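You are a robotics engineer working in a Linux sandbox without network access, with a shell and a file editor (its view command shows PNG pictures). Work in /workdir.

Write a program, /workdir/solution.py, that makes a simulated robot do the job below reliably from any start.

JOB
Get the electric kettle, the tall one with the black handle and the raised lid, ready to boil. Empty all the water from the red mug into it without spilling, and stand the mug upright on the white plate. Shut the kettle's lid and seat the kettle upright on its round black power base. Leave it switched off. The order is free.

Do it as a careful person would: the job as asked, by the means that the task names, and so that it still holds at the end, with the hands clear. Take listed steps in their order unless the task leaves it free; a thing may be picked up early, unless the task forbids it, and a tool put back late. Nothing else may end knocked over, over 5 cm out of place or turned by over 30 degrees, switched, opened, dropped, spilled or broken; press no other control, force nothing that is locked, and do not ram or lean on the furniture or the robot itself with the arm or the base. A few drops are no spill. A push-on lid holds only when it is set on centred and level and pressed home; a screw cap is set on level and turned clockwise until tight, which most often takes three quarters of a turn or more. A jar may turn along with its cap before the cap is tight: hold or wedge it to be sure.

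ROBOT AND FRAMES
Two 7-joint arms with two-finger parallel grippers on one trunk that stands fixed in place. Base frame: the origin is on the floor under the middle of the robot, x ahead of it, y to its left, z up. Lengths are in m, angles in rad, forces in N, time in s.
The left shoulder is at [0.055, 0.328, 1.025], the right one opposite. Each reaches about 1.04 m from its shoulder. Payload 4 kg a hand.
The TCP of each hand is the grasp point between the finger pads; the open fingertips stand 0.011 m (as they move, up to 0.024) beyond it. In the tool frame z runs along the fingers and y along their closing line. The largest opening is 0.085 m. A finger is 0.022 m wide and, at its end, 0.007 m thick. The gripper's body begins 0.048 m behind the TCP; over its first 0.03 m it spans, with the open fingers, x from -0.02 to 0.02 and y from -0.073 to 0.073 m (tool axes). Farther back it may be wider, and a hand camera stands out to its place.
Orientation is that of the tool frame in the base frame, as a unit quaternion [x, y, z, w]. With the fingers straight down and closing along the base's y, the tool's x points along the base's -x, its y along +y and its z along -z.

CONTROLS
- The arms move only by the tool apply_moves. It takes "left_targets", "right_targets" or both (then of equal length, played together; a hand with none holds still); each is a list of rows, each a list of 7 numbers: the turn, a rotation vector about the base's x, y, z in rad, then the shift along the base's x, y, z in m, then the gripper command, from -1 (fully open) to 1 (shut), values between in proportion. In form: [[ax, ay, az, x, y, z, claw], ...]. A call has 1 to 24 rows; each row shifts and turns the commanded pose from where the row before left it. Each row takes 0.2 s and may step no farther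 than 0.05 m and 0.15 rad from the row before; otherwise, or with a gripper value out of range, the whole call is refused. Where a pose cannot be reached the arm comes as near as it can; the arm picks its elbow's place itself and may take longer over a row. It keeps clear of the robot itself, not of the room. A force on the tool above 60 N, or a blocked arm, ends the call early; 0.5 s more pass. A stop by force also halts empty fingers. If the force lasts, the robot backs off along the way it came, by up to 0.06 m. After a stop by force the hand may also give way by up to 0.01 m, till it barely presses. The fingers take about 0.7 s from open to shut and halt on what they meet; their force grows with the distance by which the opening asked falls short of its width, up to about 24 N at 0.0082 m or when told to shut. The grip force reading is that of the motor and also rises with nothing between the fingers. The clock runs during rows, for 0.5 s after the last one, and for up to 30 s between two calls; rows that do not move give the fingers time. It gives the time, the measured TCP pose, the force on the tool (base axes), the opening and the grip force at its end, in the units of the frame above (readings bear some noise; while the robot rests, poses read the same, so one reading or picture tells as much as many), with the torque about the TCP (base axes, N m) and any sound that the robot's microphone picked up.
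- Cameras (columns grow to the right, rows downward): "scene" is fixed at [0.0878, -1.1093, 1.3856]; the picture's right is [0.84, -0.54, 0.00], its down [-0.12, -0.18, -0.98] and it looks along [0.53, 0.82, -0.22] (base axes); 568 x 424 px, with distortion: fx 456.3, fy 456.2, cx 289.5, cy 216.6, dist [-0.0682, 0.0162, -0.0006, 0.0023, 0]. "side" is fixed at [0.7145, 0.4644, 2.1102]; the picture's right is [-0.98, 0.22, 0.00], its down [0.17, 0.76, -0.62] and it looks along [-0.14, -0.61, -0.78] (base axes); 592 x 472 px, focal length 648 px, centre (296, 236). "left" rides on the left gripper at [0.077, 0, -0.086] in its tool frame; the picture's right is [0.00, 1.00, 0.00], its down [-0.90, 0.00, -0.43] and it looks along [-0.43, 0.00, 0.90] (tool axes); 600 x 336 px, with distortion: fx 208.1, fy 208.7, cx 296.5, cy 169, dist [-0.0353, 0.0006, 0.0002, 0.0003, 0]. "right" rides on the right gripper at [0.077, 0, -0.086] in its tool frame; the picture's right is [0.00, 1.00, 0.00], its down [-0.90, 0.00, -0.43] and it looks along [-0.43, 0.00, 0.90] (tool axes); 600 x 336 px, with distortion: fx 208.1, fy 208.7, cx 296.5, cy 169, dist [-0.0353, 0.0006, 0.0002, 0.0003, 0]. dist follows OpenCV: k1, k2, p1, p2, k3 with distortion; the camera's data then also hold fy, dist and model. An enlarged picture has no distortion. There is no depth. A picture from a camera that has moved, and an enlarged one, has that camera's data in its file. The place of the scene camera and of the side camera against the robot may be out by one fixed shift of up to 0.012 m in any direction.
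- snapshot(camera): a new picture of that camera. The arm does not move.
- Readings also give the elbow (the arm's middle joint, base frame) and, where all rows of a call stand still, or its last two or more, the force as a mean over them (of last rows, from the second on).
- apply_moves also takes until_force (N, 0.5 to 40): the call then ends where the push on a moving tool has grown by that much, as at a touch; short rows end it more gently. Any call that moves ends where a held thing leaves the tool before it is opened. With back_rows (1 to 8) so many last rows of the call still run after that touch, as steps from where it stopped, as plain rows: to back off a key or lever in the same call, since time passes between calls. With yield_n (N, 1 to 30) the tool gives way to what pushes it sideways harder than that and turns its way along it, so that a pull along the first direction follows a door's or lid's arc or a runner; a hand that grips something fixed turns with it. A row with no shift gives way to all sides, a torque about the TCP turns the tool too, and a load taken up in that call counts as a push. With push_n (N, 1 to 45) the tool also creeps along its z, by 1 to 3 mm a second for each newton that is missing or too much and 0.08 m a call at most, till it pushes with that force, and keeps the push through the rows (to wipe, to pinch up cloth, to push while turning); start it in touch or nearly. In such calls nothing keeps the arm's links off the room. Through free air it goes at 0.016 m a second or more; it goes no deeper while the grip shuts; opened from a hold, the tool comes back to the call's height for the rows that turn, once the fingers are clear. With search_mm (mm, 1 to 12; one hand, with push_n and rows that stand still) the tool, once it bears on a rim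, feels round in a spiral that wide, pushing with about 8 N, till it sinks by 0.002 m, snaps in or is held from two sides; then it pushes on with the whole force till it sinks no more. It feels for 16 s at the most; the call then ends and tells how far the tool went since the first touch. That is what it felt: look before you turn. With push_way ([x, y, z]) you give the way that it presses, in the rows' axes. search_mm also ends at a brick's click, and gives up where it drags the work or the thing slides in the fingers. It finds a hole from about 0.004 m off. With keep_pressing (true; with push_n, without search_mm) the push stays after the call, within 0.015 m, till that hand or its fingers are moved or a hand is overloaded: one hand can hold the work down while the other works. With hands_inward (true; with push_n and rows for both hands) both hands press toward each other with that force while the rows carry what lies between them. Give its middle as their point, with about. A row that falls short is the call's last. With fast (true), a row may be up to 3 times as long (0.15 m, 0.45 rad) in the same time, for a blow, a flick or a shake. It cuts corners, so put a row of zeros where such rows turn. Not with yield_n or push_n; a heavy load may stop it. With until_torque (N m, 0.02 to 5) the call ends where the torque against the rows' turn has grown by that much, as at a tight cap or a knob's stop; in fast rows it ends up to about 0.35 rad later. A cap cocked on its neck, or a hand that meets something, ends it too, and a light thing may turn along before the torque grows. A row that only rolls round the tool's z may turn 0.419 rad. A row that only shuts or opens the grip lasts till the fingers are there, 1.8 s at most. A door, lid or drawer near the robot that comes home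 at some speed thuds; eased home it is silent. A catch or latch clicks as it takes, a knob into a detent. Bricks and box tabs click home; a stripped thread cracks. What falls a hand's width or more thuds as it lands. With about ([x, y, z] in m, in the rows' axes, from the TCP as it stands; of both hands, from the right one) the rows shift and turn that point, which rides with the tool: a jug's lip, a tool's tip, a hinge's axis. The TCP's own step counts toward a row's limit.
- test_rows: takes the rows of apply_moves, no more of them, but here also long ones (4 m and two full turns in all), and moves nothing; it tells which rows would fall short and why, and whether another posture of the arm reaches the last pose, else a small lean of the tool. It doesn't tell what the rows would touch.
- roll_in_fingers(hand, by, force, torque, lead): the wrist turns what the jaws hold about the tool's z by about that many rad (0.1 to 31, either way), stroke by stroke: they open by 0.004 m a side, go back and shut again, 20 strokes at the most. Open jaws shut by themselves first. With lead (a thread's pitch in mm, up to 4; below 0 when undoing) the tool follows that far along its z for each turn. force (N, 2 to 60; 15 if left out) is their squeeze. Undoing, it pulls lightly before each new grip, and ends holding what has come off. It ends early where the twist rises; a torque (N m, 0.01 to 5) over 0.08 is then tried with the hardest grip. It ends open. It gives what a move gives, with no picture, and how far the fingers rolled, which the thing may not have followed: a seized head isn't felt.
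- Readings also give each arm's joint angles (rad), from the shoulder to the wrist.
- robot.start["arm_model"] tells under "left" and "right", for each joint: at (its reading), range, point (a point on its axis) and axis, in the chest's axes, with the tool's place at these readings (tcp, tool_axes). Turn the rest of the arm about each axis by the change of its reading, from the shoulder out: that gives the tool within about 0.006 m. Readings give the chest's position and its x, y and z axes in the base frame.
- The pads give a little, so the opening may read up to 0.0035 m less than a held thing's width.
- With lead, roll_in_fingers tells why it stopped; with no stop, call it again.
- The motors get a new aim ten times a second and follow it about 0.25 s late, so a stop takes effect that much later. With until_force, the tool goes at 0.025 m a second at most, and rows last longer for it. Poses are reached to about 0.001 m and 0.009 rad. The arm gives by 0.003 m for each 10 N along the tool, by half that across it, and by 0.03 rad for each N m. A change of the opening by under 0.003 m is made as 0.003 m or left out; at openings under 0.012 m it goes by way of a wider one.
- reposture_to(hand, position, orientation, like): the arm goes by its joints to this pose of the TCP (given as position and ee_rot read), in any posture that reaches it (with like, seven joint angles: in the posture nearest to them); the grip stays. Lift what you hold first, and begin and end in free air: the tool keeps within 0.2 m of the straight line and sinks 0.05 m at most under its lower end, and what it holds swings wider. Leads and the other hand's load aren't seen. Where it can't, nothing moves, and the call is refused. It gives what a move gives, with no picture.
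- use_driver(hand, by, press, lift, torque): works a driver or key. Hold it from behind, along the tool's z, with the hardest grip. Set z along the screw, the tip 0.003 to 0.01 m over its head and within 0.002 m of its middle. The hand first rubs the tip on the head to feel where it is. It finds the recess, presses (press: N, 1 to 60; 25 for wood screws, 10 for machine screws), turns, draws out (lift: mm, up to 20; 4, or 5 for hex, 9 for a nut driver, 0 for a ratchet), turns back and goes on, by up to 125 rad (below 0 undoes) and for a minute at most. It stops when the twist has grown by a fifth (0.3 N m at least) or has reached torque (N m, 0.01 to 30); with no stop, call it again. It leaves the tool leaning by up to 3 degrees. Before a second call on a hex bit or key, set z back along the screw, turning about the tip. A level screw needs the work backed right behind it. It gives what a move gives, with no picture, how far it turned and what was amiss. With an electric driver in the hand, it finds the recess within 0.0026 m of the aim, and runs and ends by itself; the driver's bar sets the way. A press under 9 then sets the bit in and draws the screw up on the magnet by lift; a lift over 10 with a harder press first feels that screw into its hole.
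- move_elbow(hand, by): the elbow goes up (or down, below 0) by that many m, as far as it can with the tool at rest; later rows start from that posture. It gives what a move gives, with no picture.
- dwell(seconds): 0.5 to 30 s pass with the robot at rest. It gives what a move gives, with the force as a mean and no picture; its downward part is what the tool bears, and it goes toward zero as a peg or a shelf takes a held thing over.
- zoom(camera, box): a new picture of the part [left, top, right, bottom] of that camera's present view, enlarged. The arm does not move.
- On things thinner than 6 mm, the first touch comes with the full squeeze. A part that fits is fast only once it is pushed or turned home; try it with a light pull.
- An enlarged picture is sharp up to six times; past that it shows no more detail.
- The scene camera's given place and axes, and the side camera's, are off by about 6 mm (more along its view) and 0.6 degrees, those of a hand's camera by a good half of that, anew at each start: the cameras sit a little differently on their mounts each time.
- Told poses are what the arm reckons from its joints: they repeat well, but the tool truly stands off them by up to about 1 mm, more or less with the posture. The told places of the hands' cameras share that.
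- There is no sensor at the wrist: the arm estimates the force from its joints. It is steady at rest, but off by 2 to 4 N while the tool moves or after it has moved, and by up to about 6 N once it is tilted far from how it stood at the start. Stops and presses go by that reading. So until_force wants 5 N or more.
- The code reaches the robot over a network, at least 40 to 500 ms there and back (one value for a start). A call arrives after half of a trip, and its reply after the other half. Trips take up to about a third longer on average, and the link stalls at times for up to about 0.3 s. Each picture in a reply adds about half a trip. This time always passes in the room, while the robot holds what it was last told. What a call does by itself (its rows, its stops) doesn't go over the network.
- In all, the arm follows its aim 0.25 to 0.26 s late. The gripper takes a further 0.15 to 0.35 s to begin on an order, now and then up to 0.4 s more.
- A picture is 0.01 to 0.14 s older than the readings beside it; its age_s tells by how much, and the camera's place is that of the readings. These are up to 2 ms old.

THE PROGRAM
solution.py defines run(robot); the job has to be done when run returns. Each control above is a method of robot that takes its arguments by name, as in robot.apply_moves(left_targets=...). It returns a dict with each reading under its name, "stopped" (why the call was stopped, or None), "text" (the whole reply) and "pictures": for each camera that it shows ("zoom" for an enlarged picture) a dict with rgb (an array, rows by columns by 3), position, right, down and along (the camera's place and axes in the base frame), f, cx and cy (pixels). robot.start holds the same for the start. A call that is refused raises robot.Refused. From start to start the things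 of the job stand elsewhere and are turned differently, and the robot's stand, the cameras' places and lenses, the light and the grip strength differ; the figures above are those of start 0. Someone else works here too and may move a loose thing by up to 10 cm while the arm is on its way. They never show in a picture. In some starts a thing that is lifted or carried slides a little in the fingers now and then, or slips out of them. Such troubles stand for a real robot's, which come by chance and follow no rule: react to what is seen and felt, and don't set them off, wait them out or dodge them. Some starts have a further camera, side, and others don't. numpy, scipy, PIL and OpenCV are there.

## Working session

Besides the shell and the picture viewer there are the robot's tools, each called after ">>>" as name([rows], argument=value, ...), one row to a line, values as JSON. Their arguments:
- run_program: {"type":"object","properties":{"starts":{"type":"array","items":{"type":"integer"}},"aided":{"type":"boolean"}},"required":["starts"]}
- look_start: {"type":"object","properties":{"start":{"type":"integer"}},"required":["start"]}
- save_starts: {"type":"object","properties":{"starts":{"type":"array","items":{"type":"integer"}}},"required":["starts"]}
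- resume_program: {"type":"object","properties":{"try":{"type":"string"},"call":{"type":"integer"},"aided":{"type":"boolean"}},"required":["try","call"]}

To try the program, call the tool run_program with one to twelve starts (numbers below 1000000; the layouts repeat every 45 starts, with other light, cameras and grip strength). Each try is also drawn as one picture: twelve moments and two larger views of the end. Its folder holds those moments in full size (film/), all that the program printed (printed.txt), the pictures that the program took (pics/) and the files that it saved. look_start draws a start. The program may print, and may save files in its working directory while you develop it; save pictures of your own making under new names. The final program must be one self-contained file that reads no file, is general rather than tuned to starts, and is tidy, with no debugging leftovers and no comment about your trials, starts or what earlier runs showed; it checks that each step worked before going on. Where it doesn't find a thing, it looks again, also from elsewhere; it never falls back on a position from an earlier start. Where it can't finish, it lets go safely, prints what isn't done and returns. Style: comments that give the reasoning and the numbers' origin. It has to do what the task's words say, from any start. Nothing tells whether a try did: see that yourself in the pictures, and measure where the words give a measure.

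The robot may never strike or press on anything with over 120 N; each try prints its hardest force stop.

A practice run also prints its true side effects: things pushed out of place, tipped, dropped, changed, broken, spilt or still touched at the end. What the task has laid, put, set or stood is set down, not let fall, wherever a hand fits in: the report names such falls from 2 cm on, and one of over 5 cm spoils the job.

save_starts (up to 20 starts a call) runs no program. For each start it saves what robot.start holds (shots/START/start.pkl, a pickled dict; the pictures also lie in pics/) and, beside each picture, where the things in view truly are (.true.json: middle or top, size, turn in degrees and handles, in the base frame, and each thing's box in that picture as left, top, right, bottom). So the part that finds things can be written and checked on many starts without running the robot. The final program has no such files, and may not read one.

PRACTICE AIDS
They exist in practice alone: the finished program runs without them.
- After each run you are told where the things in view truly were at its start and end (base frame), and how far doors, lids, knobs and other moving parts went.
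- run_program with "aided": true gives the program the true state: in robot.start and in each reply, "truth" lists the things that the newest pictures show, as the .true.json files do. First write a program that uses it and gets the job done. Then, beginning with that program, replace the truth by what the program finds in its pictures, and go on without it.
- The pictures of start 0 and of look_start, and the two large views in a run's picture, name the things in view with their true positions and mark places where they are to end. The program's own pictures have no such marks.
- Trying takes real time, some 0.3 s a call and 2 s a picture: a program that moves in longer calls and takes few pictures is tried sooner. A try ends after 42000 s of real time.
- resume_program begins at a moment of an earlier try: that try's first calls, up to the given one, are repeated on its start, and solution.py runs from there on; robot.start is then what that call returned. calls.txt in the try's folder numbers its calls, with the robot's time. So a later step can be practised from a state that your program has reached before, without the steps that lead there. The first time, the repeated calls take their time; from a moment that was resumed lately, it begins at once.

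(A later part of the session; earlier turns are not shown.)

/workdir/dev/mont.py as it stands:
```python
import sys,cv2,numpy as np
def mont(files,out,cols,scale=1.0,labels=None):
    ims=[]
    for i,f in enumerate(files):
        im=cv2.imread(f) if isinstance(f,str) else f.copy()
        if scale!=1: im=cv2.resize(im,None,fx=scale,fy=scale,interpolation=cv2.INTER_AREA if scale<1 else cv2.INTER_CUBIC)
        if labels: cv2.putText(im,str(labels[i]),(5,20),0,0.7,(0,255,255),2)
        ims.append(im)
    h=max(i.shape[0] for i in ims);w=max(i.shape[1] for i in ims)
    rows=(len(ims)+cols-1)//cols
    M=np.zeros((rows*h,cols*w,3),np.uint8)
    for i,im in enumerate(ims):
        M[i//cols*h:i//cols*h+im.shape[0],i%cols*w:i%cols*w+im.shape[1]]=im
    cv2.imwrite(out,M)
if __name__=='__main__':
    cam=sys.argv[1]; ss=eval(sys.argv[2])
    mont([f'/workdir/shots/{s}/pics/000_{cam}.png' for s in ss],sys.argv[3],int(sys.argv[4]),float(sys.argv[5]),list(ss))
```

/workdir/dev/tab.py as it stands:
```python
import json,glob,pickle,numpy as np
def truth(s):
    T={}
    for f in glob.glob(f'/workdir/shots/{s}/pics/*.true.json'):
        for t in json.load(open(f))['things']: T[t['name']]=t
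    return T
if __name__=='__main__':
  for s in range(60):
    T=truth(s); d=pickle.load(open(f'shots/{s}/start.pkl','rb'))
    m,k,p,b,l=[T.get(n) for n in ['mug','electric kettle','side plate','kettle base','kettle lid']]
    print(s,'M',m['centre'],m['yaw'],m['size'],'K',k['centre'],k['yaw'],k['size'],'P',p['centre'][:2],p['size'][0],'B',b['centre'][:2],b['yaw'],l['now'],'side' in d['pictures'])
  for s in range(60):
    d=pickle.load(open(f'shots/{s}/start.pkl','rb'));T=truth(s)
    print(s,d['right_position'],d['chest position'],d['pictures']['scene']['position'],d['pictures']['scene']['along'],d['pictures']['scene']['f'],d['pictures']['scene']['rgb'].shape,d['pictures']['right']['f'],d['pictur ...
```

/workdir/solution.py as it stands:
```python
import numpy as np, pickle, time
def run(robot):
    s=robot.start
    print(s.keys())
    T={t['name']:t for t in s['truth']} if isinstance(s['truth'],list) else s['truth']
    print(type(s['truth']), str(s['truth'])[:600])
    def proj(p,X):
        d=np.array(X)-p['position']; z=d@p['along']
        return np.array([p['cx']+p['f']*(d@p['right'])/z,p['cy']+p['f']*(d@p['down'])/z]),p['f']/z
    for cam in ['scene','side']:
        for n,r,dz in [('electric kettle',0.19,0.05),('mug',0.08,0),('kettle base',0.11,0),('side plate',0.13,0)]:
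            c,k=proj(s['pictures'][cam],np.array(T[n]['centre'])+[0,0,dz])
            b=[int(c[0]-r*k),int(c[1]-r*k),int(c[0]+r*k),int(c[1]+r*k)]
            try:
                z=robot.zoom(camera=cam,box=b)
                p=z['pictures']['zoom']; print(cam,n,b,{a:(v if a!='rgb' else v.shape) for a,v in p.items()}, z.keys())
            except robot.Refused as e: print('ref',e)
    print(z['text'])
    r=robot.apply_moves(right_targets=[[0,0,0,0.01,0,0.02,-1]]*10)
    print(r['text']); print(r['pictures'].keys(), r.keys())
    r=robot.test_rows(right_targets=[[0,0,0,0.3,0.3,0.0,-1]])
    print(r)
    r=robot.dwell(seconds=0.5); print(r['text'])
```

View /workdir/v/a.png

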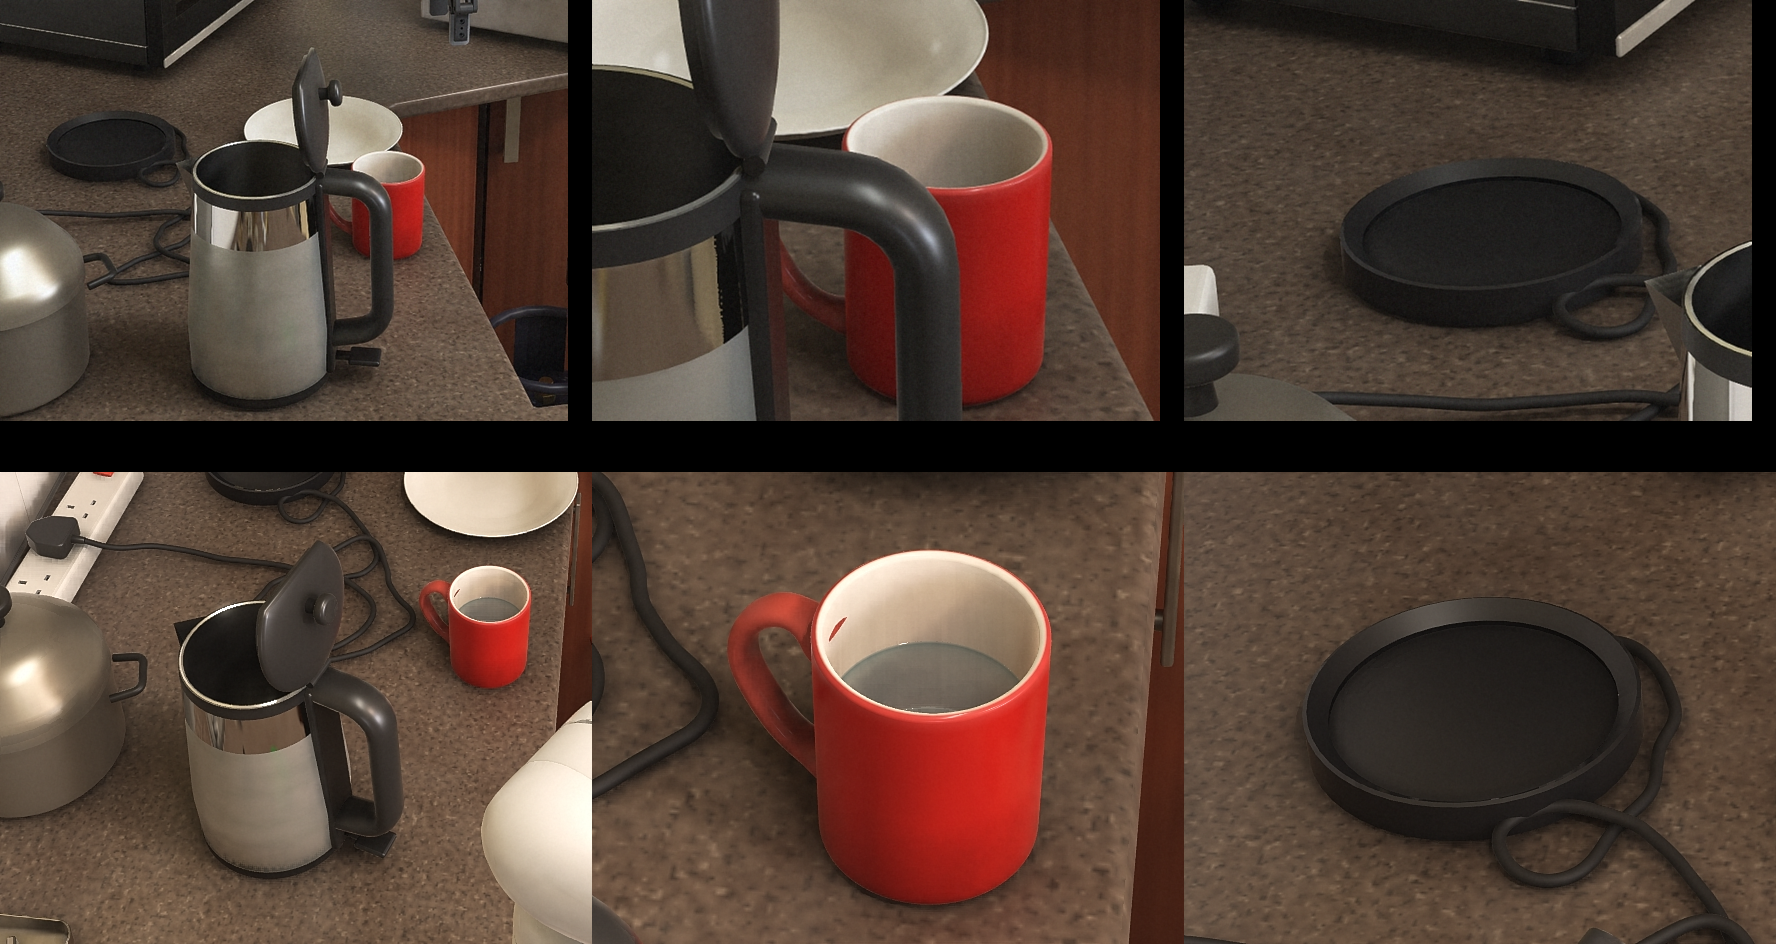

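```bash
cd /workdir
cat > dev/lib0.py <<'E'
import numpy as np, cv2, pickle, time
from scipy.spatial.transform import Rotation as Rot
UP=np.array([0,0,1.0])
def unit(v): v=np.asarray(v,float); return v/np.linalg.norm(v,axis=-1,keepdims=True)
def heading(a): return np.array([np.cos(a),np.sin(a),0.0])
def turn(v): return Rot.from_rotvec(v).as_matrix()
def rotvec(R): return Rot.from_matrix(R).as_rotvec()
def aim(az,pitch,roll=0.0):
    z=heading(az)*np.cos(pitch)-UP*np.sin(pitch); x=heading(az)*np.sin(pitch)+UP*np.cos(pitch)
    return np.column_stack([x,np.cross(z,x),z])@turn([0,0,roll])
def skew(w): return np.array([[0,-w[2],w[1]],[w[2],0,-w[0]],[-w[1],w[0],0]])
class Chain:
    def __init__(s,start,side):
        m=start['arm_model'][side]; C=np.array(start['chest axes']).T; o=np.array(start['chest position'])
        s.q0=np.array(m['at']); s.lo,s.hi=np.array(m['range']).T
        s.pts=np.array(m['point'])@C.T+o; s.ax=unit(np.array(m['axis'])@C.T)
        s.tcp=C@m['tcp']+o; s.R0=Rot.from_matrix(C@np.array(m['tool_axes']).T).as_matrix()
        s.K=[skew(w) for w in s.ax]; s.K2=[k@k for k in s.K]
    def fk(s,q):
        q=np.atleast_2d(q); n=len(q); R=np.tile(np.eye(3),(n,1,1)); t=np.zeros((n,3)); P=np.empty((n,7,3)); A=np.empty((n,7,3))
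        d=q-s.q0; sn,cs=np.sin(d),1-np.cos(d)
        for i in range(7):
            P[:,i]=R@s.pts[i]+t; A[:,i]=R@s.ax[i]
            R=R@(np.eye(3)+sn[:,i,None,None]*s.K[i]+cs[:,i,None,None]*s.K2[i]); t=P[:,i]-R@s.pts[i]
        return R@s.tcp+t,R@s.R0,P,A
    def ik(s,q,p,R,iters=40,centre=0.1):
        q=np.array(np.atleast_2d(q),float); mid=(s.lo+s.hi)/2; half=(s.hi-s.lo)/2
        for it in range(iters+1):
            tp,tR,P,A=s.fk(q)
            e=np.concatenate([p-tp,0.3*rotvec(R@tR.transpose(0,2,1))],1)
            if it==iters: break
            J=np.concatenate([np.cross(A,tp[:,None]-P),0.3*A],2).transpose(0,2,1)
            Ji=J.transpose(0,2,1)@np.linalg.inv(J@J.transpose(0,2,1)+2e-4*np.eye(6))
            u=(q-mid)/half; g=-centre*u**5*(it<iters-3)*4
            dq=(Ji@(e-(J@g[...,None])[...,0])[...,None])[...,0]+g
            dq*=np.minimum(1,0.4/(np.abs(dq).max(1,keepdims=True)+1e-9))
            q=np.clip(q+dq,s.lo,s.hi)
        return q,np.linalg.norm(e,axis=1)
    def margin(s,q): return np.minimum(q-s.lo,s.hi-q).min(-1)
    def postures(s,p,R,n=60):
        rng=np.random.default_rng(0); q=rng.uniform(s.lo,s.hi,(n,7))*0.7
        q,e=s.ik(q,p,R,60); P=s.fk(q)[2]
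        ok=(e<0.002)&(P[:,3,2]>1.15)
        return q[ok]
class Arm:
    def __init__(s,robot,side):
        s.robot=robot; s.side=side; s.chain=Chain(robot.start,side); s.claw=-1.0; s.read(robot.start)
    def read(s,r):
        g=lambda k: np.array(r[s.side+'_'+k],float)
        s.p=g('position'); s.R=Rot.from_quat(g('ee_rot')).as_matrix(); s.q=g('joint angles'); s.F=g('ft_force'); s.T=g('wrist_torque'); s.gap=float(g('finger_gap')); s.gf=float(g('grasp_force')); s.last=r
        if 'truth' in r: s.truth={t['name']:t for t in r['truth']}
        for l in r['text'].split('\n'):
            if not any(l.startswith(k) for k in ('time','left_','right_','chest','truth')): print('   >',l[:300])
        return r
    def rows(s,path,step=0.03,ang=0.12):
        p,R=s.p,s.R; out=[]
        for p1,R1 in path:
            w=rotvec(R1@R.T); d=p1-p; n=max(1,int(np.ceil(max(np.linalg.norm(d)/step,np.linalg.norm(w)/ang))))
            out+=[[*(w/n),*(d/n),s.claw]]*n; p,R=p1,R1
        return [[float(x) for x in r] for r in out]
    def play(s,rows,**kw):
        for i in range(0,len(rows),24):
            r=s.read(s.robot.apply_moves(**{s.side+'_targets':rows[i:i+24]},**kw))
            if r['stopped']: break
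        return r
    def move(s,p,R=None,step=0.03,ang=0.12,**kw):
        return s.play(s.rows([(np.array(p,float),s.R if R is None else R)],step,ang),**kw)
    def grip(s,c,n=1):
        s.claw=c; return s.play([[0,0,0,0,0,0,c]]*n)
    def jump(s,p,R,like=None):
        if like is None:
            Q=s.chain.postures(np.array(p,float),R)
            if not len(Q): print('no posture',p); return None
            cost=-np.minimum(s.chain.margin(Q),0.6)+0.05*np.abs(Q-s.q).max(1)+0.1*np.abs(Q[:,2])
            like=Q[np.argmin(cost)]
        try: return s.read(s.robot.reposture_to(hand=s.side,position=[float(x) for x in p],orientation=[float(x) for x in Rot.from_matrix(R).as_quat()],like=[float(x) for x in like]))
        except s.robot.Refused as e: print('refused',e,like.round(2)); return None
    def show(s,tag):
        print(tag,s.side,'t',s.last['time'],'p',s.p.round(4),'z',s.R[:,2].round(3),'q',s.q.round(2),'F',s.F,'T',s.T,'gap',s.gap,s.gf,'stop',s.last['stopped'])
def proj(p,X):
    d=np.asarray(X,float)-p['position']; z=d@p['along']; x=d@p['right']/z; y=d@p['down']/z
    if 'dist' in p:
        k1,k2,p1,p2,k3=p['dist']; r2=x*x+y*y; g=1+k1*r2+k2*r2*r2+k3*r2**3
        x,y=x*g+2*p1*x*y+p2*(r2+2*x*x),y*g+p1*(r2+2*y*y)+2*p2*x*y
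    return np.stack([p['cx']+p['f']*x,p['cy']+p.get('fy',p['f'])*y],-1)
def zoom_on(robot,cam,pic,X,r):
    c=proj(pic,X); k=pic['f']/((np.array(X)-pic['position'])@pic['along']); h,w=pic['rgb'].shape[:2]
    b=[max(0,c[0]-r*k),max(0,c[1]-r*k),min(w,c[0]+r*k),min(h,c[1]+r*k)]
    try: return robot.zoom(camera=cam,box=[int(x) for x in b])['pictures']['zoom']
    except robot.Refused as e: print('zoom refused',e)
def kettle_of(T):
    k=T['electric kettle']; l=T['kettle lid']; ax=np.array(l['axis'])
    return np.array(k['centre']),np.radians(k['yaw'])
E
cat > dev/e1.py <<'E'
def run(robot):
    r=Arm(robot,'right'); l=Arm(robot,'left'); T=r.truth
    K,yaw=kettle_of(T); M=np.array(T['mug']['centre']); B=np.array(T['kettle base']['centre'])
    def shot(a,X=None,rad=0.1):
        pic=robot.snapshot(camera=a.side)['pictures'][a.side]; a.show('shot')
        if X is not None: zoom_on(robot,a.side,pic,X,rad)
    D=np.radians
    r.jump([0.45,-0.33,1.35],aim(0,D(50))); shot(r)
    zoom_on(robot,'side',robot.start['pictures']['side'],r.p-0.06*r.R[:,2],0.14)
    r.jump([0.5,-0.15,1.38],aim(D(30),D(55))); shot(r,K+[0,0,0.11],0.13)
    r.jump([0.6,-0.42,1.25],aim(D(-10),D(45))); shot(r,B,0.1)
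    # profile view of the kettle with the left hand
    l.jump([0.45,0.4,1.25],aim(D(-30),D(30))); shot(l,K+[0,0,0.05],0.2)
    az=yaw+np.pi/2+np.pi*2
    az=D(-100)
    p=K-heading(az)*0.3; p[2]=1.12
    l.jump(p+[0,0,0.1],aim(az,D(15))); shot(l,K+[0,0,0.05],0.2)
    l.move(p,aim(az,D(0))); shot(l,K+[0,0,0.05],0.2)
    pic=robot.snapshot(camera='left')['pictures']['left']
    zoom_on(robot,'left',pic,K+[0,0,0.14],0.11); zoom_on(robot,'left',pic,K+[0,0,-0.03],0.11)
    zoom_on(robot,'side',robot.start['pictures']['side'],l.p-0.06*l.R[:,2],0.14)
    zoom_on(robot,'scene',robot.start['pictures']['scene'],l.p-0.06*l.R[:,2],0.14)
E
cat dev/lib0.py dev/e1.py > solution.py
```

```text
(no output)
```

>>> run_program(starts=[27], aided=true)

```text
start 27: the program ran to its end; ended at 32 s after 22 calls; force stops 0; side effects: none; picture: runs/005_start27/film.png
truly, at the start (base frame, m): mug middle [0.485, -0.198, 0.967], turned 102.0 degrees; electric kettle middle [0.588, 0.015, 1.031], turned 172.0 degrees; side plate middle [0.515, -0.518, 0.93], turned 91.0 degrees; kettle lid middle [0.569, 0.018, 1.195], turned to 81.9 degrees (shut 0.0, open 82.0); kettle base middle [0.72, -0.473, 0.931], turned 2.0 degrees; hob screw middle [0.536, 0.3, 0.923], turned -87.0 degrees; hob screw middle [0.54, 0.39, 0.928], turned -90.0 degrees; hob screw middle [0.562, 0.332, 0.923], turned 47.0 degrees; insulating tape middle [0.55, 0.17, 0.929], turned -90.0 degrees; hob screw middle [0.654, 0.37, 0.932], turned -90.0 degrees; screw dish middle [0.67, 0.37, 0.933], turned -90.0 degrees; kettle cord middle [0.671, -0.308, 0.927]; hob screw middle [0.68, 0.356, 0.932], turned -90.0 degrees; hob screw middle [0.674, 0.385, 0.927], turned 48.0 degrees;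 tool drawer middle [0.465, 0.369, 0.774], slid to 0.0 (shut 0.0, open 0.42); cooker knob middle [0.675, 0.2, 0.931], turned 178.0 degrees
truly, at the end (base frame, m): mug middle [0.485, -0.198, 0.967], turned 102.0 degrees; electric kettle middle [0.588, 0.015, 1.031], turned 172.0 degrees; side plate middle [0.515, -0.518, 0.93], turned 91.0 degrees; kettle lid middle [0.569, 0.018, 1.195], turned to 81.9 degrees (shut 0.0, open 82.0); kettle base middle [0.72, -0.473, 0.931], turned 2.0 degrees; cooker knob middle [0.675, 0.2, 0.931], turned 178.0 degrees; insulating tape middle [0.55, 0.17, 0.929], turned -90.0 degrees; cooker knob middle [0.82, 0.285, 0.935], turned 111.0 degrees; cooker knob middle [0.828, 0.225, 0.935], turned -48.0 degrees; cooker knob middle [0.815, 0.168, 0.935], turned 19.0 degrees; parts tray middle [0.85, 0.23, 0.931], turned -90.0 degrees; cooker knob middle [0.885, 0.29, 0.935], turned -90.0 degrees; cooker knob middle [0.888, 0.235, 0.935], turned -23.0 degrees; cooker knob middle [0.88, 0.175, 0.935], turned 44.0 degrees; kettle cord middle [0.671, -0.308, 0.927]; kettle switch middle [0.522, 0.025, 0.942], turned to -0.0 degrees (shut 0.0, open 14.0)
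truly, parts that move: kettle lid turns from 0 (shut) to 82 (open) degrees: 81.9 at the start, 81.9 to 81.9 on the way, 81.9 at the end; tool drawer slides from 0 (shut) to 420 (open) mm: 0 at the start, 0 to 0 on the way, 0 at the end; kettle switch turns from 0 (shut) to 14 (open) degrees: -0 at the start, -0 to -0 on the way, -0 at the end
shot right t 8.2 p [ 0.4501 -0.3303  1.3492] z [ 0.641  0.003 -0.767] q [ 0.   -0.2   0.01  1.28 -0.    1.37  0.01] F [ 2.3 -1.1  1.6] T [ 0.29  0.36 -0.15] gap 0.0853 0.1 stop None
shot right t 11.0 p [ 0.4995 -0.1501  1.3798] z [ 0.499  0.283 -0.819] q [ 0.2   0.12 -0.14  0.8  -0.09  1.62  0.15] F [ 2.1 -0.6  1.6] T [0.05 0.14 0.06] gap 0.0853 0.1 stop None
shot right t 14.8 p [ 0.5998 -0.4198  1.2498] z [ 0.696 -0.122 -0.707] q [-0.08  0.03  0.09  1.46 -0.    0.86 -0.  ] F [3.8 0.1 1.3] T [ 0.15  0.48 -0.14] gap 0.0853 0.0 stop None
shot left t 25.2 p [0.4501 0.4001 1.25  ] z [ 0.75  -0.436 -0.497] q [-0.85 -0.13  0.06  1.82  2.09 -1.39 -1.54] F [ 2.3 -2.   0.2] T [ 0.26  0.   -0.09] gap 0.0853 0.1 stop None
no posture [0.64009445 0.31044233 1.22      ]
shot left t 25.2 p [0.4501 0.4001 1.25  ] z [ 0.75  -0.436 -0.497] q [-0.85 -0.13  0.06  1.82  2.09 -1.39 -1.54] F [ 2.3 -2.   0.2] T [ 0.26  0.   -0.09] gap 0.0853 0.1 stop None
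   > left joints allow a turn about the tool's z of: [4.538, -1.571]
shot left t 29.6 p [0.6402 0.3097 1.1196] z [-0.171 -0.985  0.   ] q [-0.51  1.19 -0.34  0.61  2.   -2.05 -1.34] F [ 4.1 -2.6  0.6] T [ 0.17 -0.2  -0.84] gap 0.0853 0.0 stop None
zoom refused 519 is not a number from 0 to 472
```

```bash
cd /workdir; ls runs/005_start27/pics/*.png | xargs -n1 basename | tr '\n' ' '; cat > dev/pm.py <<'E'
import sys,glob; sys.path.insert(0,'/workdir/dev')
from mont import mont
run=sys.argv[1]; ids=eval(sys.argv[2]); cols=int(sys.argv[3]); sc=float(sys.argv[4]) if len(sys.argv)>4 else 1
d=glob.glob(f'/workdir/runs/{run}*')[0]
fs=[glob.glob(f'{d}/pics/{i:03d}_*.png')[0] for i in ids if glob.glob(f'{d}/pics/{i:03d}_*.png')]
mont(fs,'/workdir/v/a.png',cols,sc,[f.split('/')[-1][:3] for f in fs])
E
python3 dev/pm.py 005 "[1,2,3,4,5,6,7,11,12,14,15,16]" 3
```

```text
000_left.png 000_right.png 000_scene.png 000_side.png 003_right.png 004_zoom.png 006_right.png 007_zoom.png 010_right.png 011_zoom.png 014_left.png 015_zoom.png 016_left.png 017_zoom.png 019_left.png 020_zoom.png 021_left.png 023_zoom.png 024_zoom.png 025_zoom.png 
```

View /workdir/v/a.png

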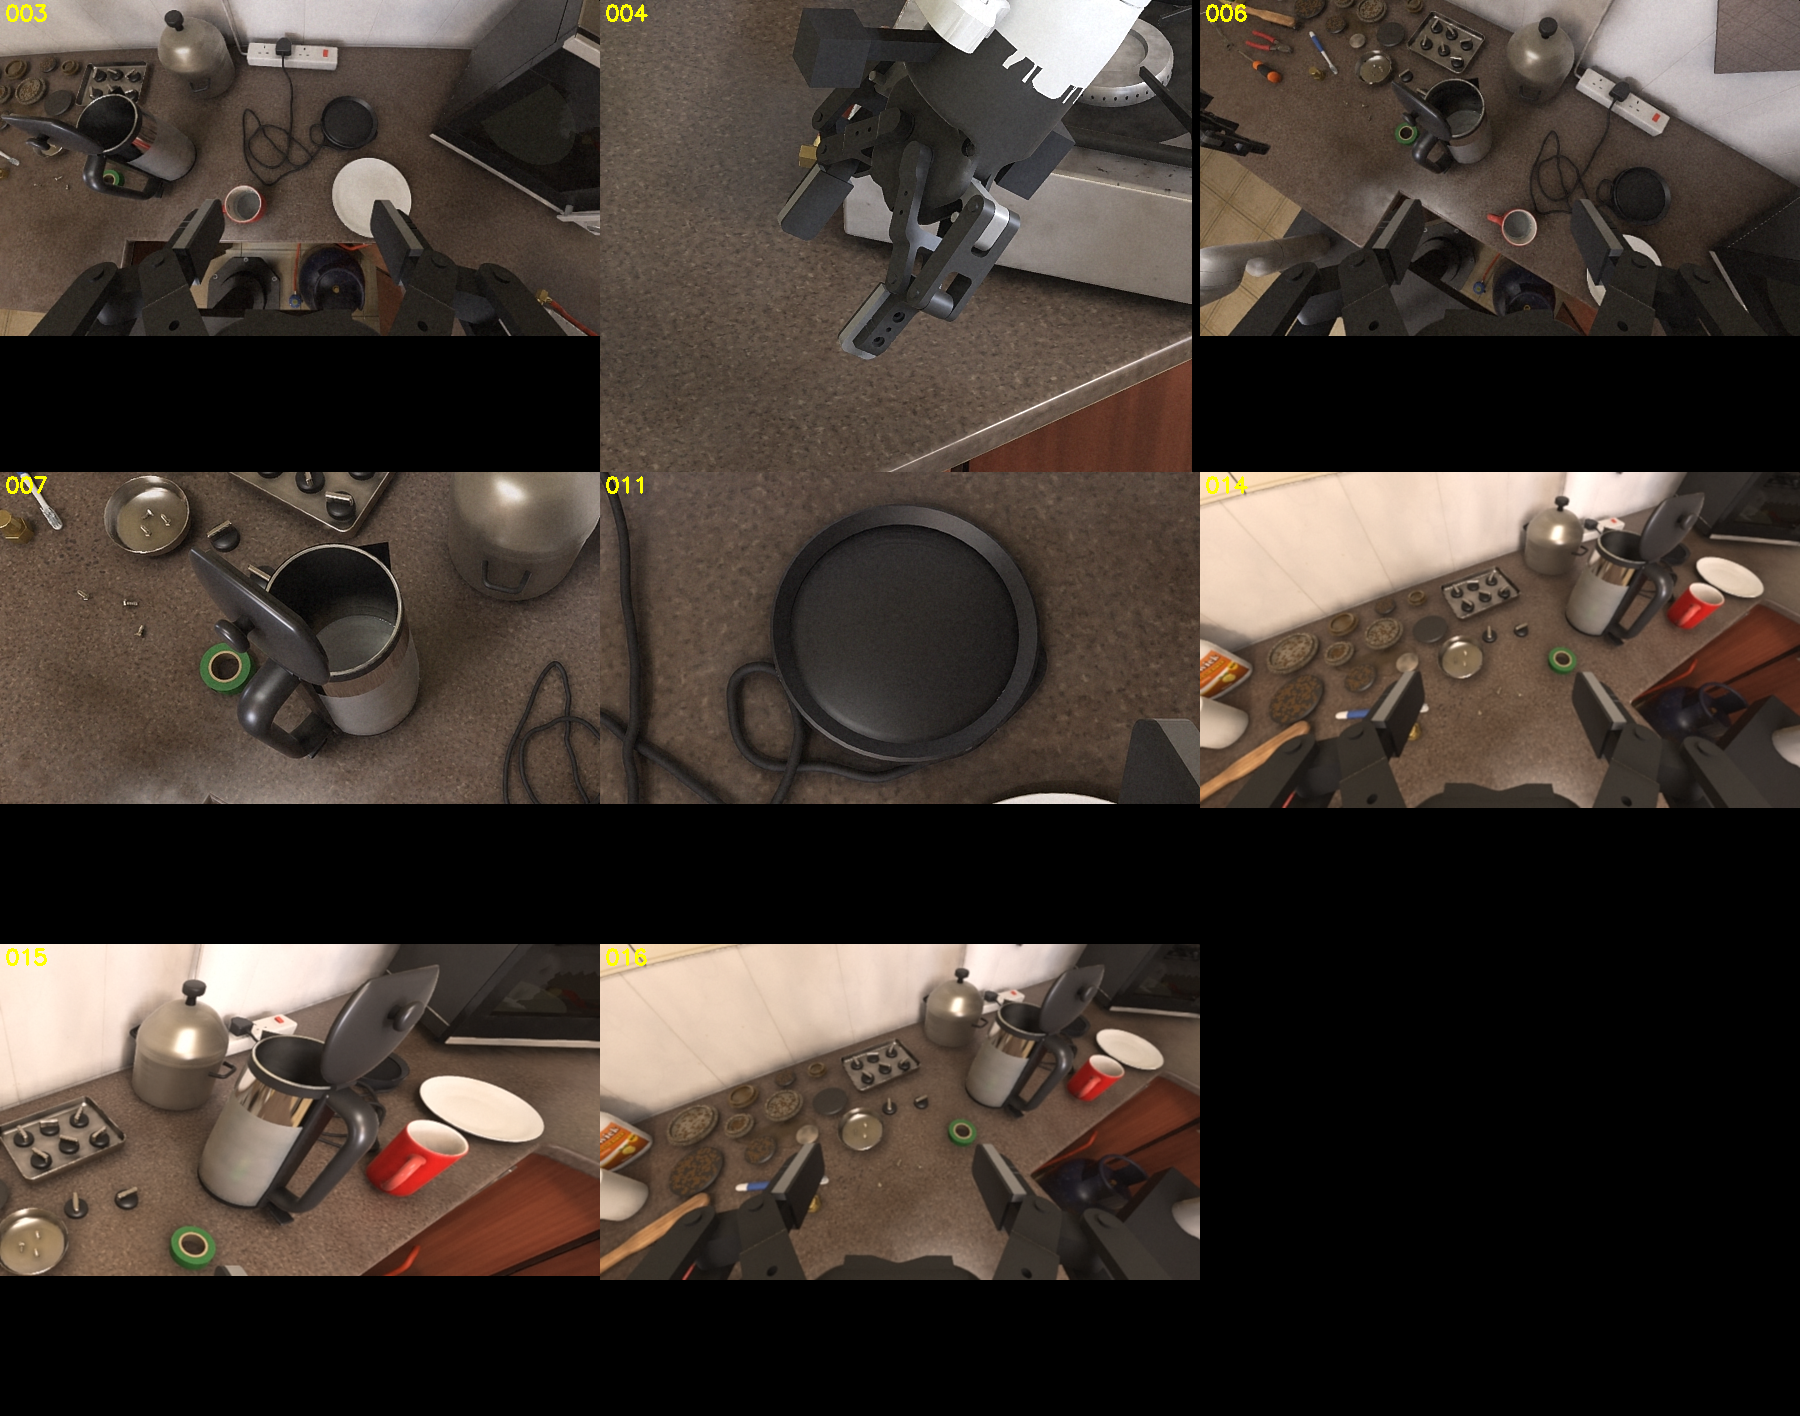

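```bash
cd /workdir; cat > dev/util.py <<'E'
import sys,glob,json,cv2,numpy as np
sys.path.insert(0,'/workdir/dev')
from lib0 import *
def load(run,i,cam='*'):
    d=glob.glob(f'/workdir/runs/{run}*')[0] if not run.startswith('shots') else '/workdir/'+run
    f=glob.glob(f'{d}/pics/{i:03d}_{cam}.png')[0]
    return loadf(f)
def loadf(f):
    p=json.load(open(f[:-4]+'.json'))
    for k in ('position','right','down','along','dist'):
        if k in p: p[k]=np.array(p[k],float)
    p['rgb']=cv2.imread(f)[:,:,::-1].copy(); return p
def rectify(p,o,ex,ey,xr,yr,res,grid=0.02,gain=1.0):
    xs=np.arange(xr[0],xr[1],res); ys=np.arange(yr[1],yr[0],-res)
    X=o+xs[None,:,None]*ex+ys[:,None,None]*ey
    uv=proj(p,X).astype(np.float32)
    im=cv2.remap(p['rgb'][:,:,::-1].copy(),uv[...,0],uv[...,1],cv2.INTER_CUBIC)
    im=(255*(im/255.)**gain).astype(np.uint8)
    if grid:
        ov=im.copy()
        for x in np.arange(np.ceil(xr[0]/grid)*grid,xr[1],grid):
            u=int(round((x-xr[0])/res)); cv2.line(ov,(u,0),(u,im.shape[0]),(0,255,0),1); cv2.putText(im,f'{x*1000:.0f}',(u+2,12),0,0.4,(0,255,255),1)
        for y in np.arange(np.ceil(yr[0]/grid)*grid,yr[1],grid):
            v=int(round((yr[1]-y)/res)); cv2.line(ov,(0,v),(im.shape[1],v),(0,255,0),1); cv2.putText(im,f'{y*1000:.0f}',(2,v-2),0,0.4,(0,255,255),1)
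        im=cv2.addWeighted(im,0.7,ov,0.3,0)
    return im
E
python3 - <<'E'
import sys; sys.path.insert(0,'/workdir/dev')
from util import *
from mont import mont
yaw=np.radians(172); h=heading(yaw); K=np.array([0.588,0.015,0.92])-0.0275*h
ims=[rectify(load('005',i),K,h,UP,(-0.1,0.15),(-0.01,0.35),0.0004,gain=0.7) for i in (20,23)]
yaw=np.radians(162); h=heading(yaw); K=np.array([0.609,0.007,0.92])-0.0275*h
ims.append(rectify(load('004',1),K,h,UP,(-0.1,0.15),(-0.01,0.35),0.0004,gain=0.7))
mont(ims,'/workdir/v/a.png',3)
E
```

```text
(no output)
```

View /workdir/v/a.png

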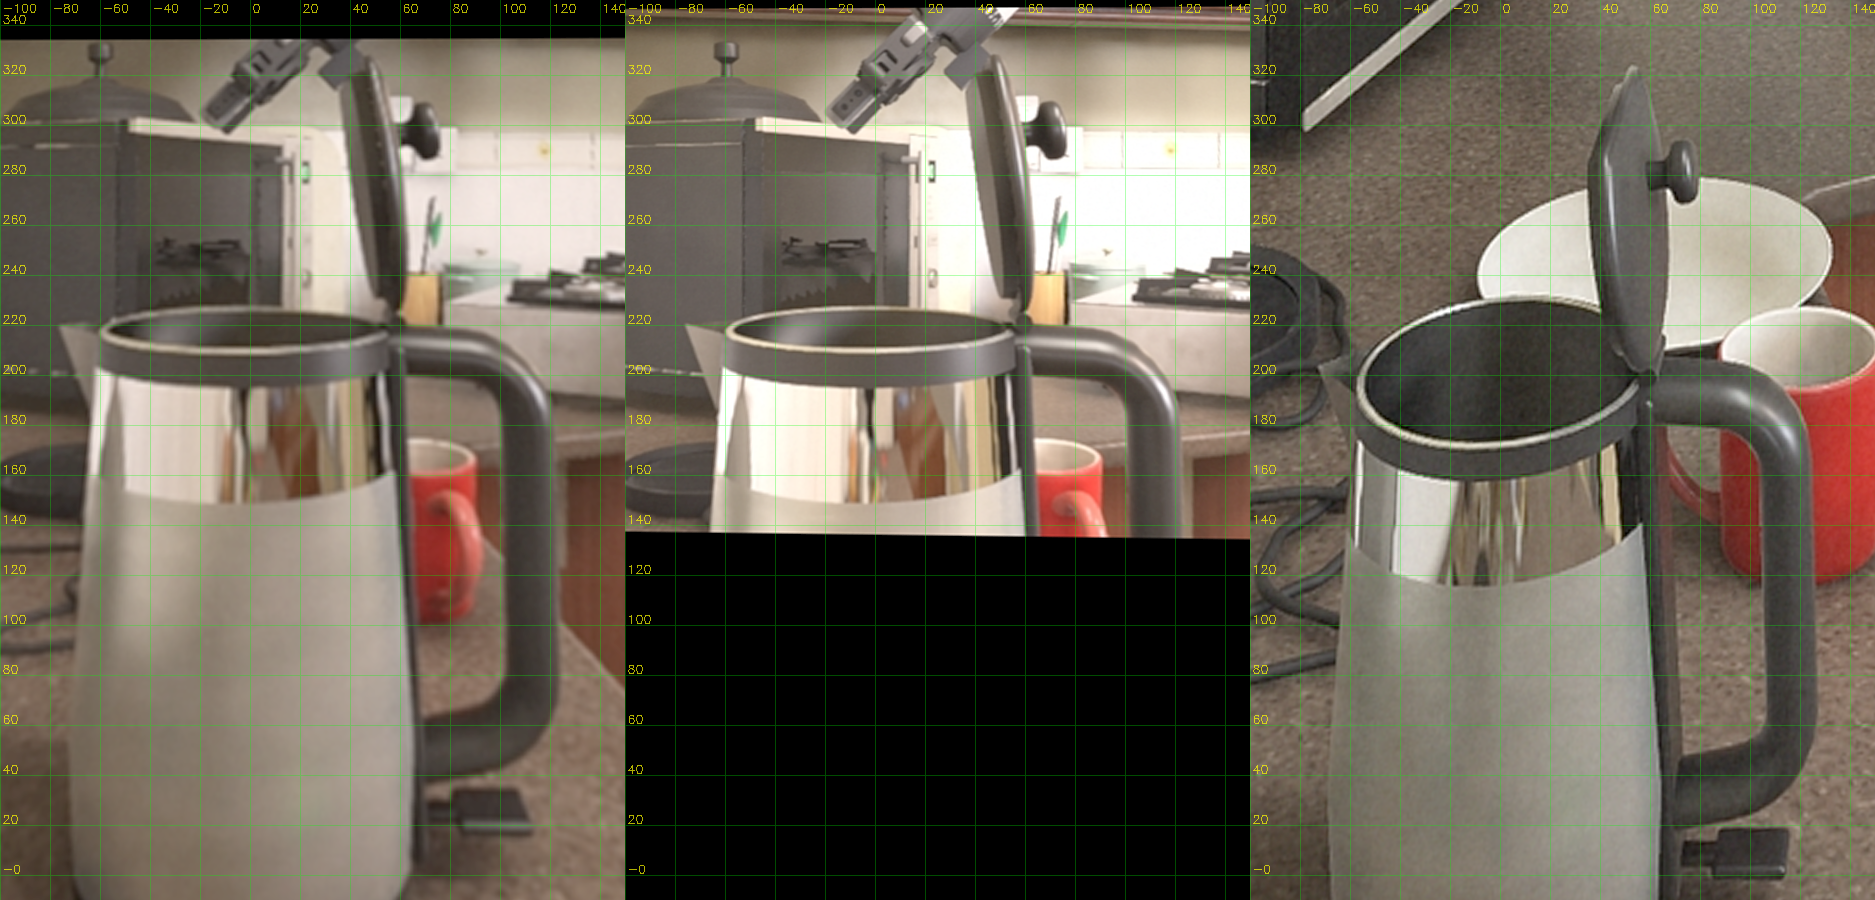

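```bash
cd /workdir
cat > dev/e2.py <<'E'
def run(robot):
    r=Arm(robot,'right'); T=r.truth; D=np.radians
    K,yaw=kettle_of(T); h=heading(yaw); K=K-0.027*h; K[2]=0.92
    def st(tag):
        T=r.truth; k=T.get('electric kettle',{}); l=T.get('kettle lid',{})
        print(tag,'t',r.last['time'],'p',r.p.round(4),'F',r.F,'T',r.T,'gap',r.gap,r.gf,'|',k.get('centre'),k.get('yaw'),k.get('tilt'),'lid',l.get('now'),r.last['stopped'])
    def side():
        zoom_on(robot,'side',robot.start['pictures']['side'],K+[0,0,0.2],0.2)
    piv=K+0.0545*h+[0,0,0.219]
    az=yaw+np.pi
    R=aim(az,D(40))
    def tip(al,L=0.075,off=0.012):
        u=-h*np.cos(al)+UP*np.sin(al); n=h*np.sin(al)+UP*np.cos(al)
        return piv+L*u+off*n-0.022*R[:,2]
    r.jump(tip(D(82),off=0.08)+[0,0,0.03],R); r.grip(0.1); st('pre'); side()
    r.move(tip(D(82),off=0.03),R); st('near')
    for al in range(82,5,-8):
        r.move(tip(D(al),off=0.018),R,step=0.008); st(f'al {al}')
        if al in (66,34): side()
    side()
    for i in range(8):
        r.move(r.p-[0,0,0.004],R); st('press')
        if r.F[2]>30 or 'click' in r.last['text']: break
    side()
    r.move(r.p+[0,0,0.05],R); st('off'); r.grip(-1)
    for pitch,rr,zz in [(45,0.100,0.192),(0,0.110,0.15),(60,0.08,0.2),(25,0.11,0.17)]:
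        K,yaw=kettle_of(r.truth); h=heading(yaw); K=K-0.027*h; K[2]=0.92
        R=aim(yaw+np.pi,D(pitch)); g=K+rr*h+[0,0,zz]
        r.move(g-0.08*R[:,2],R); r.move(g,R); r.read(robot.dwell(seconds=0.5)); st(f'--- at {pitch}')
        r.grip(1); st('gripped'); side()
        r.move(g+[0,0,0.02],R,step=0.005); st('lift1')
        r.move(g+[0,0,0.06],R,step=0.01); st('lift2'); r.read(robot.dwell(seconds=3)); st('dwell'); side()
        r.move(g+[0,0,0.0],R,step=0.005); st('down')
        r.grip(-1); r.move(g-0.08*R[:,2],R); st('off')
E
cat dev/lib0.py dev/e2.py > solution.py
```

```text
(no output)
```

>>> run_program(starts=[27], aided=true)

```text
start 27: the program ran to its end; ended at 123 s after 75 calls; force stops 0; side effects: none; picture: runs/006_start27/film.png
truly, at the start (base frame, m): mug middle [0.485, -0.198, 0.967], turned 102.0 degrees; electric kettle middle [0.588, 0.015, 1.031], turned 172.0 degrees; side plate middle [0.515, -0.518, 0.93], turned 91.0 degrees; kettle lid middle [0.569, 0.018, 1.195], turned to 81.9 degrees (shut 0.0, open 82.0); kettle base middle [0.72, -0.473, 0.931], turned 2.0 degrees; hob screw middle [0.536, 0.3, 0.923], turned -87.0 degrees; hob screw middle [0.54, 0.39, 0.928], turned -90.0 degrees; hob screw middle [0.562, 0.332, 0.923], turned 47.0 degrees; insulating tape middle [0.55, 0.17, 0.929], turned -90.0 degrees; hob screw middle [0.654, 0.37, 0.932], turned -90.0 degrees; screw dish middle [0.67, 0.37, 0.933], turned -90.0 degrees; kettle cord middle [0.671, -0.308, 0.927]; hob screw middle [0.68, 0.356, 0.932], turned -90.0 degrees; hob screw middle [0.674, 0.385, 0.927], turned 48.0 degrees; tool drawer middle [0.465, 0.369, 0.774], slid to 0.0 (shut 0.0, open 0.42); cooker knob middle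 [0.675, 0.2, 0.931], turned 178.0 degrees
truly, at the end (base frame, m): mug middle [0.485, -0.198, 0.967], turned 102.0 degrees; electric kettle middle [0.406, 0.031, 1.031], turned 176.0 degrees; side plate middle [0.515, -0.518, 0.93], turned 91.0 degrees; kettle lid middle [0.435, 0.028, 1.139], turned to -0.0 degrees (shut 0.0, open 82.0); kettle base middle [0.72, -0.473, 0.931], turned 2.0 degrees; kettle switch middle [0.34, 0.035, 0.942], turned to 0.0 degrees (shut 0.0, open 14.0); hob screw middle [0.536, 0.3, 0.923], turned -87.0 degrees; hob screw middle [0.54, 0.39, 0.928], turned -90.0 degrees; hob screw middle [0.562, 0.332, 0.923], turned 47.0 degrees; insulating tape middle [0.55, 0.17, 0.929], turned -90.0 degrees; blanking cap middle [0.57, 0.52, 0.944], turned -90.0 degrees; gas union middle [0.57, 0.52, 0.935], turned -90.0 degrees; hob screw middle [0.654, 0.37, 0.932], turned -90.0 degrees; screw dish middle [0.67, 0.37, 0.933], turned -90.0 degrees; hob screw middle [0.68, 0.356, 0.932], turned -90.0 degrees; hob screw middle [0.674, 0.385, 0.927], turned 48.0 degrees
truly, parts that move: kettle lid turns from 0 (shut) to 82 (open) degrees: 81.9 at the start, -0 to 81.9 on the way, -0 at the end; tool drawer slides from 0 (shut) to 420 (open) mm: 0 at the start, 0 to 0 on the way, 0 at the end; kettle switch turns from 0 (shut) to 14 (open) degrees: -0 at the start, -0 to -0 on the way, 0 at the end
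] F [  3.7  -0.2 -11.9] T [ 0.36  0.57 -0.29] gap 0.0257 38.3 | [0.445, 0.025, 1.044] 177.0 8 lid -0.0 None
   > right joints allow a turn about the tool's z of: [1.92, -4.363]
lift2 t 89.5 p [0.4082 0.0269 1.1755] F [  1.1   0.1 -13. ] T [ 0.13  0.24 -0.18] gap 0.026 37.1 | [0.423, 0.025, 1.052] 176.0 15 lid -0.0 None
dwell t 93.2 p [0.4082 0.0271 1.1759] F [  1.3  -0.1 -13.6] T [ 0.14  0.23 -0.18] gap 0.026 38.0 | [0.423, 0.025, 1.052] 176.0 16 lid -0.0 None
   > right joints allow a turn about the tool's z of: [1.92, -4.538]
down t 96.6 p [0.4035 0.0308 1.1395] F [-3.8  2.5 16.2] T [ 0.1   0.12 -0.15] gap 0.026 38.0 | [0.448, 0.029, 1.031] 177.0 0 lid -0.0 None
   > right joints allow a turn about the tool's z of: [1.92, -4.538]
   > right joints allow a turn about the tool's z of: [1.92, -4.363]
off t 101.0 p [0.3688 0.025  1.1734] F [ 1.5 -0.4  0.1] T [ 0.24  0.2  -0.04] gap 0.0853 0.1 | [0.448, 0.029, 1.031] 177.0 0 lid -0.0 None
   > right joints allow a turn about the tool's z of: [0.873, -5.236]
   > right joints allow a turn about the tool's z of: [0.873, -5.236]
--- at 25 t 105.8 p [0.3653 0.0325 1.0899] F [2.2 0.2 1.6] T [ 0.15  0.13 -0.15] gap 0.0853 0.1 | [0.448, 0.029, 1.031] 177.0 0 lid -0.0 None
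   > right joints allow a turn about the tool's z of: [0.873, -5.236]
gripped t 107.5 p [0.3652 0.0328 1.0898] F [ 2.5 -0.6  1.7] T [0.31 0.34 0.11] gap 0.0257 37.5 | [0.448, 0.029, 1.031] 177.0 0 lid -0.0 None
   > right joints allow a turn about the tool's z of: [0.873, -5.236]
lift1 t 109.4 p [0.3663 0.0329 1.1076] F [ 5.1 -0.6 -8.6] T [ 0.23  0.7  -0.22] gap 0.0257 38.1 | [0.443, 0.029, 1.04] 177.0 6 lid -0.0 None
   > right joints allow a turn about the tool's z of: [1.047, -5.061]
lift2 t 111.1 p [0.3648 0.0343 1.1523] F [ 4.  -0.1 -9.9] T [ 0.19  0.52 -0.31] gap 0.0257 37.8 | [0.414, 0.032, 1.062] 177.0 27 lid -0.0 None
dwell t 114.8 p [0.3641 0.0336 1.152 ] F [ 3.5  0.9 -7.8] T [ 0.28  0.53 -0.23] gap 0.0257 37.8 | [0.413, 0.031, 1.061] 177.0 26 lid -0.0 None
   > right joints allow a turn about the tool's z of: [0.873, -5.236]
down t 118.4 p [0.3624 0.0352 1.0961] F [-2.9 -0.2  5.2] T [ 0.   -0.04 -0.26] gap 0.0251 27.2 | [0.411, 0.031, 1.041] 176.0 7 lid -0.0 None
   > right joints allow a turn about the tool's z of: [0.873, -5.236]
   > right joints allow a turn about the tool's z of: [0.873, -5.236]
off t 122.6 p [0.2953 0.0356 1.1159] F [ 3.5 -0.7  2.1] T [ 0.33  0.32 -0.21] gap 0.0853 0.1 | [0.406, 0.031, 1.031] 176.0 0 lid -0.0 None
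```

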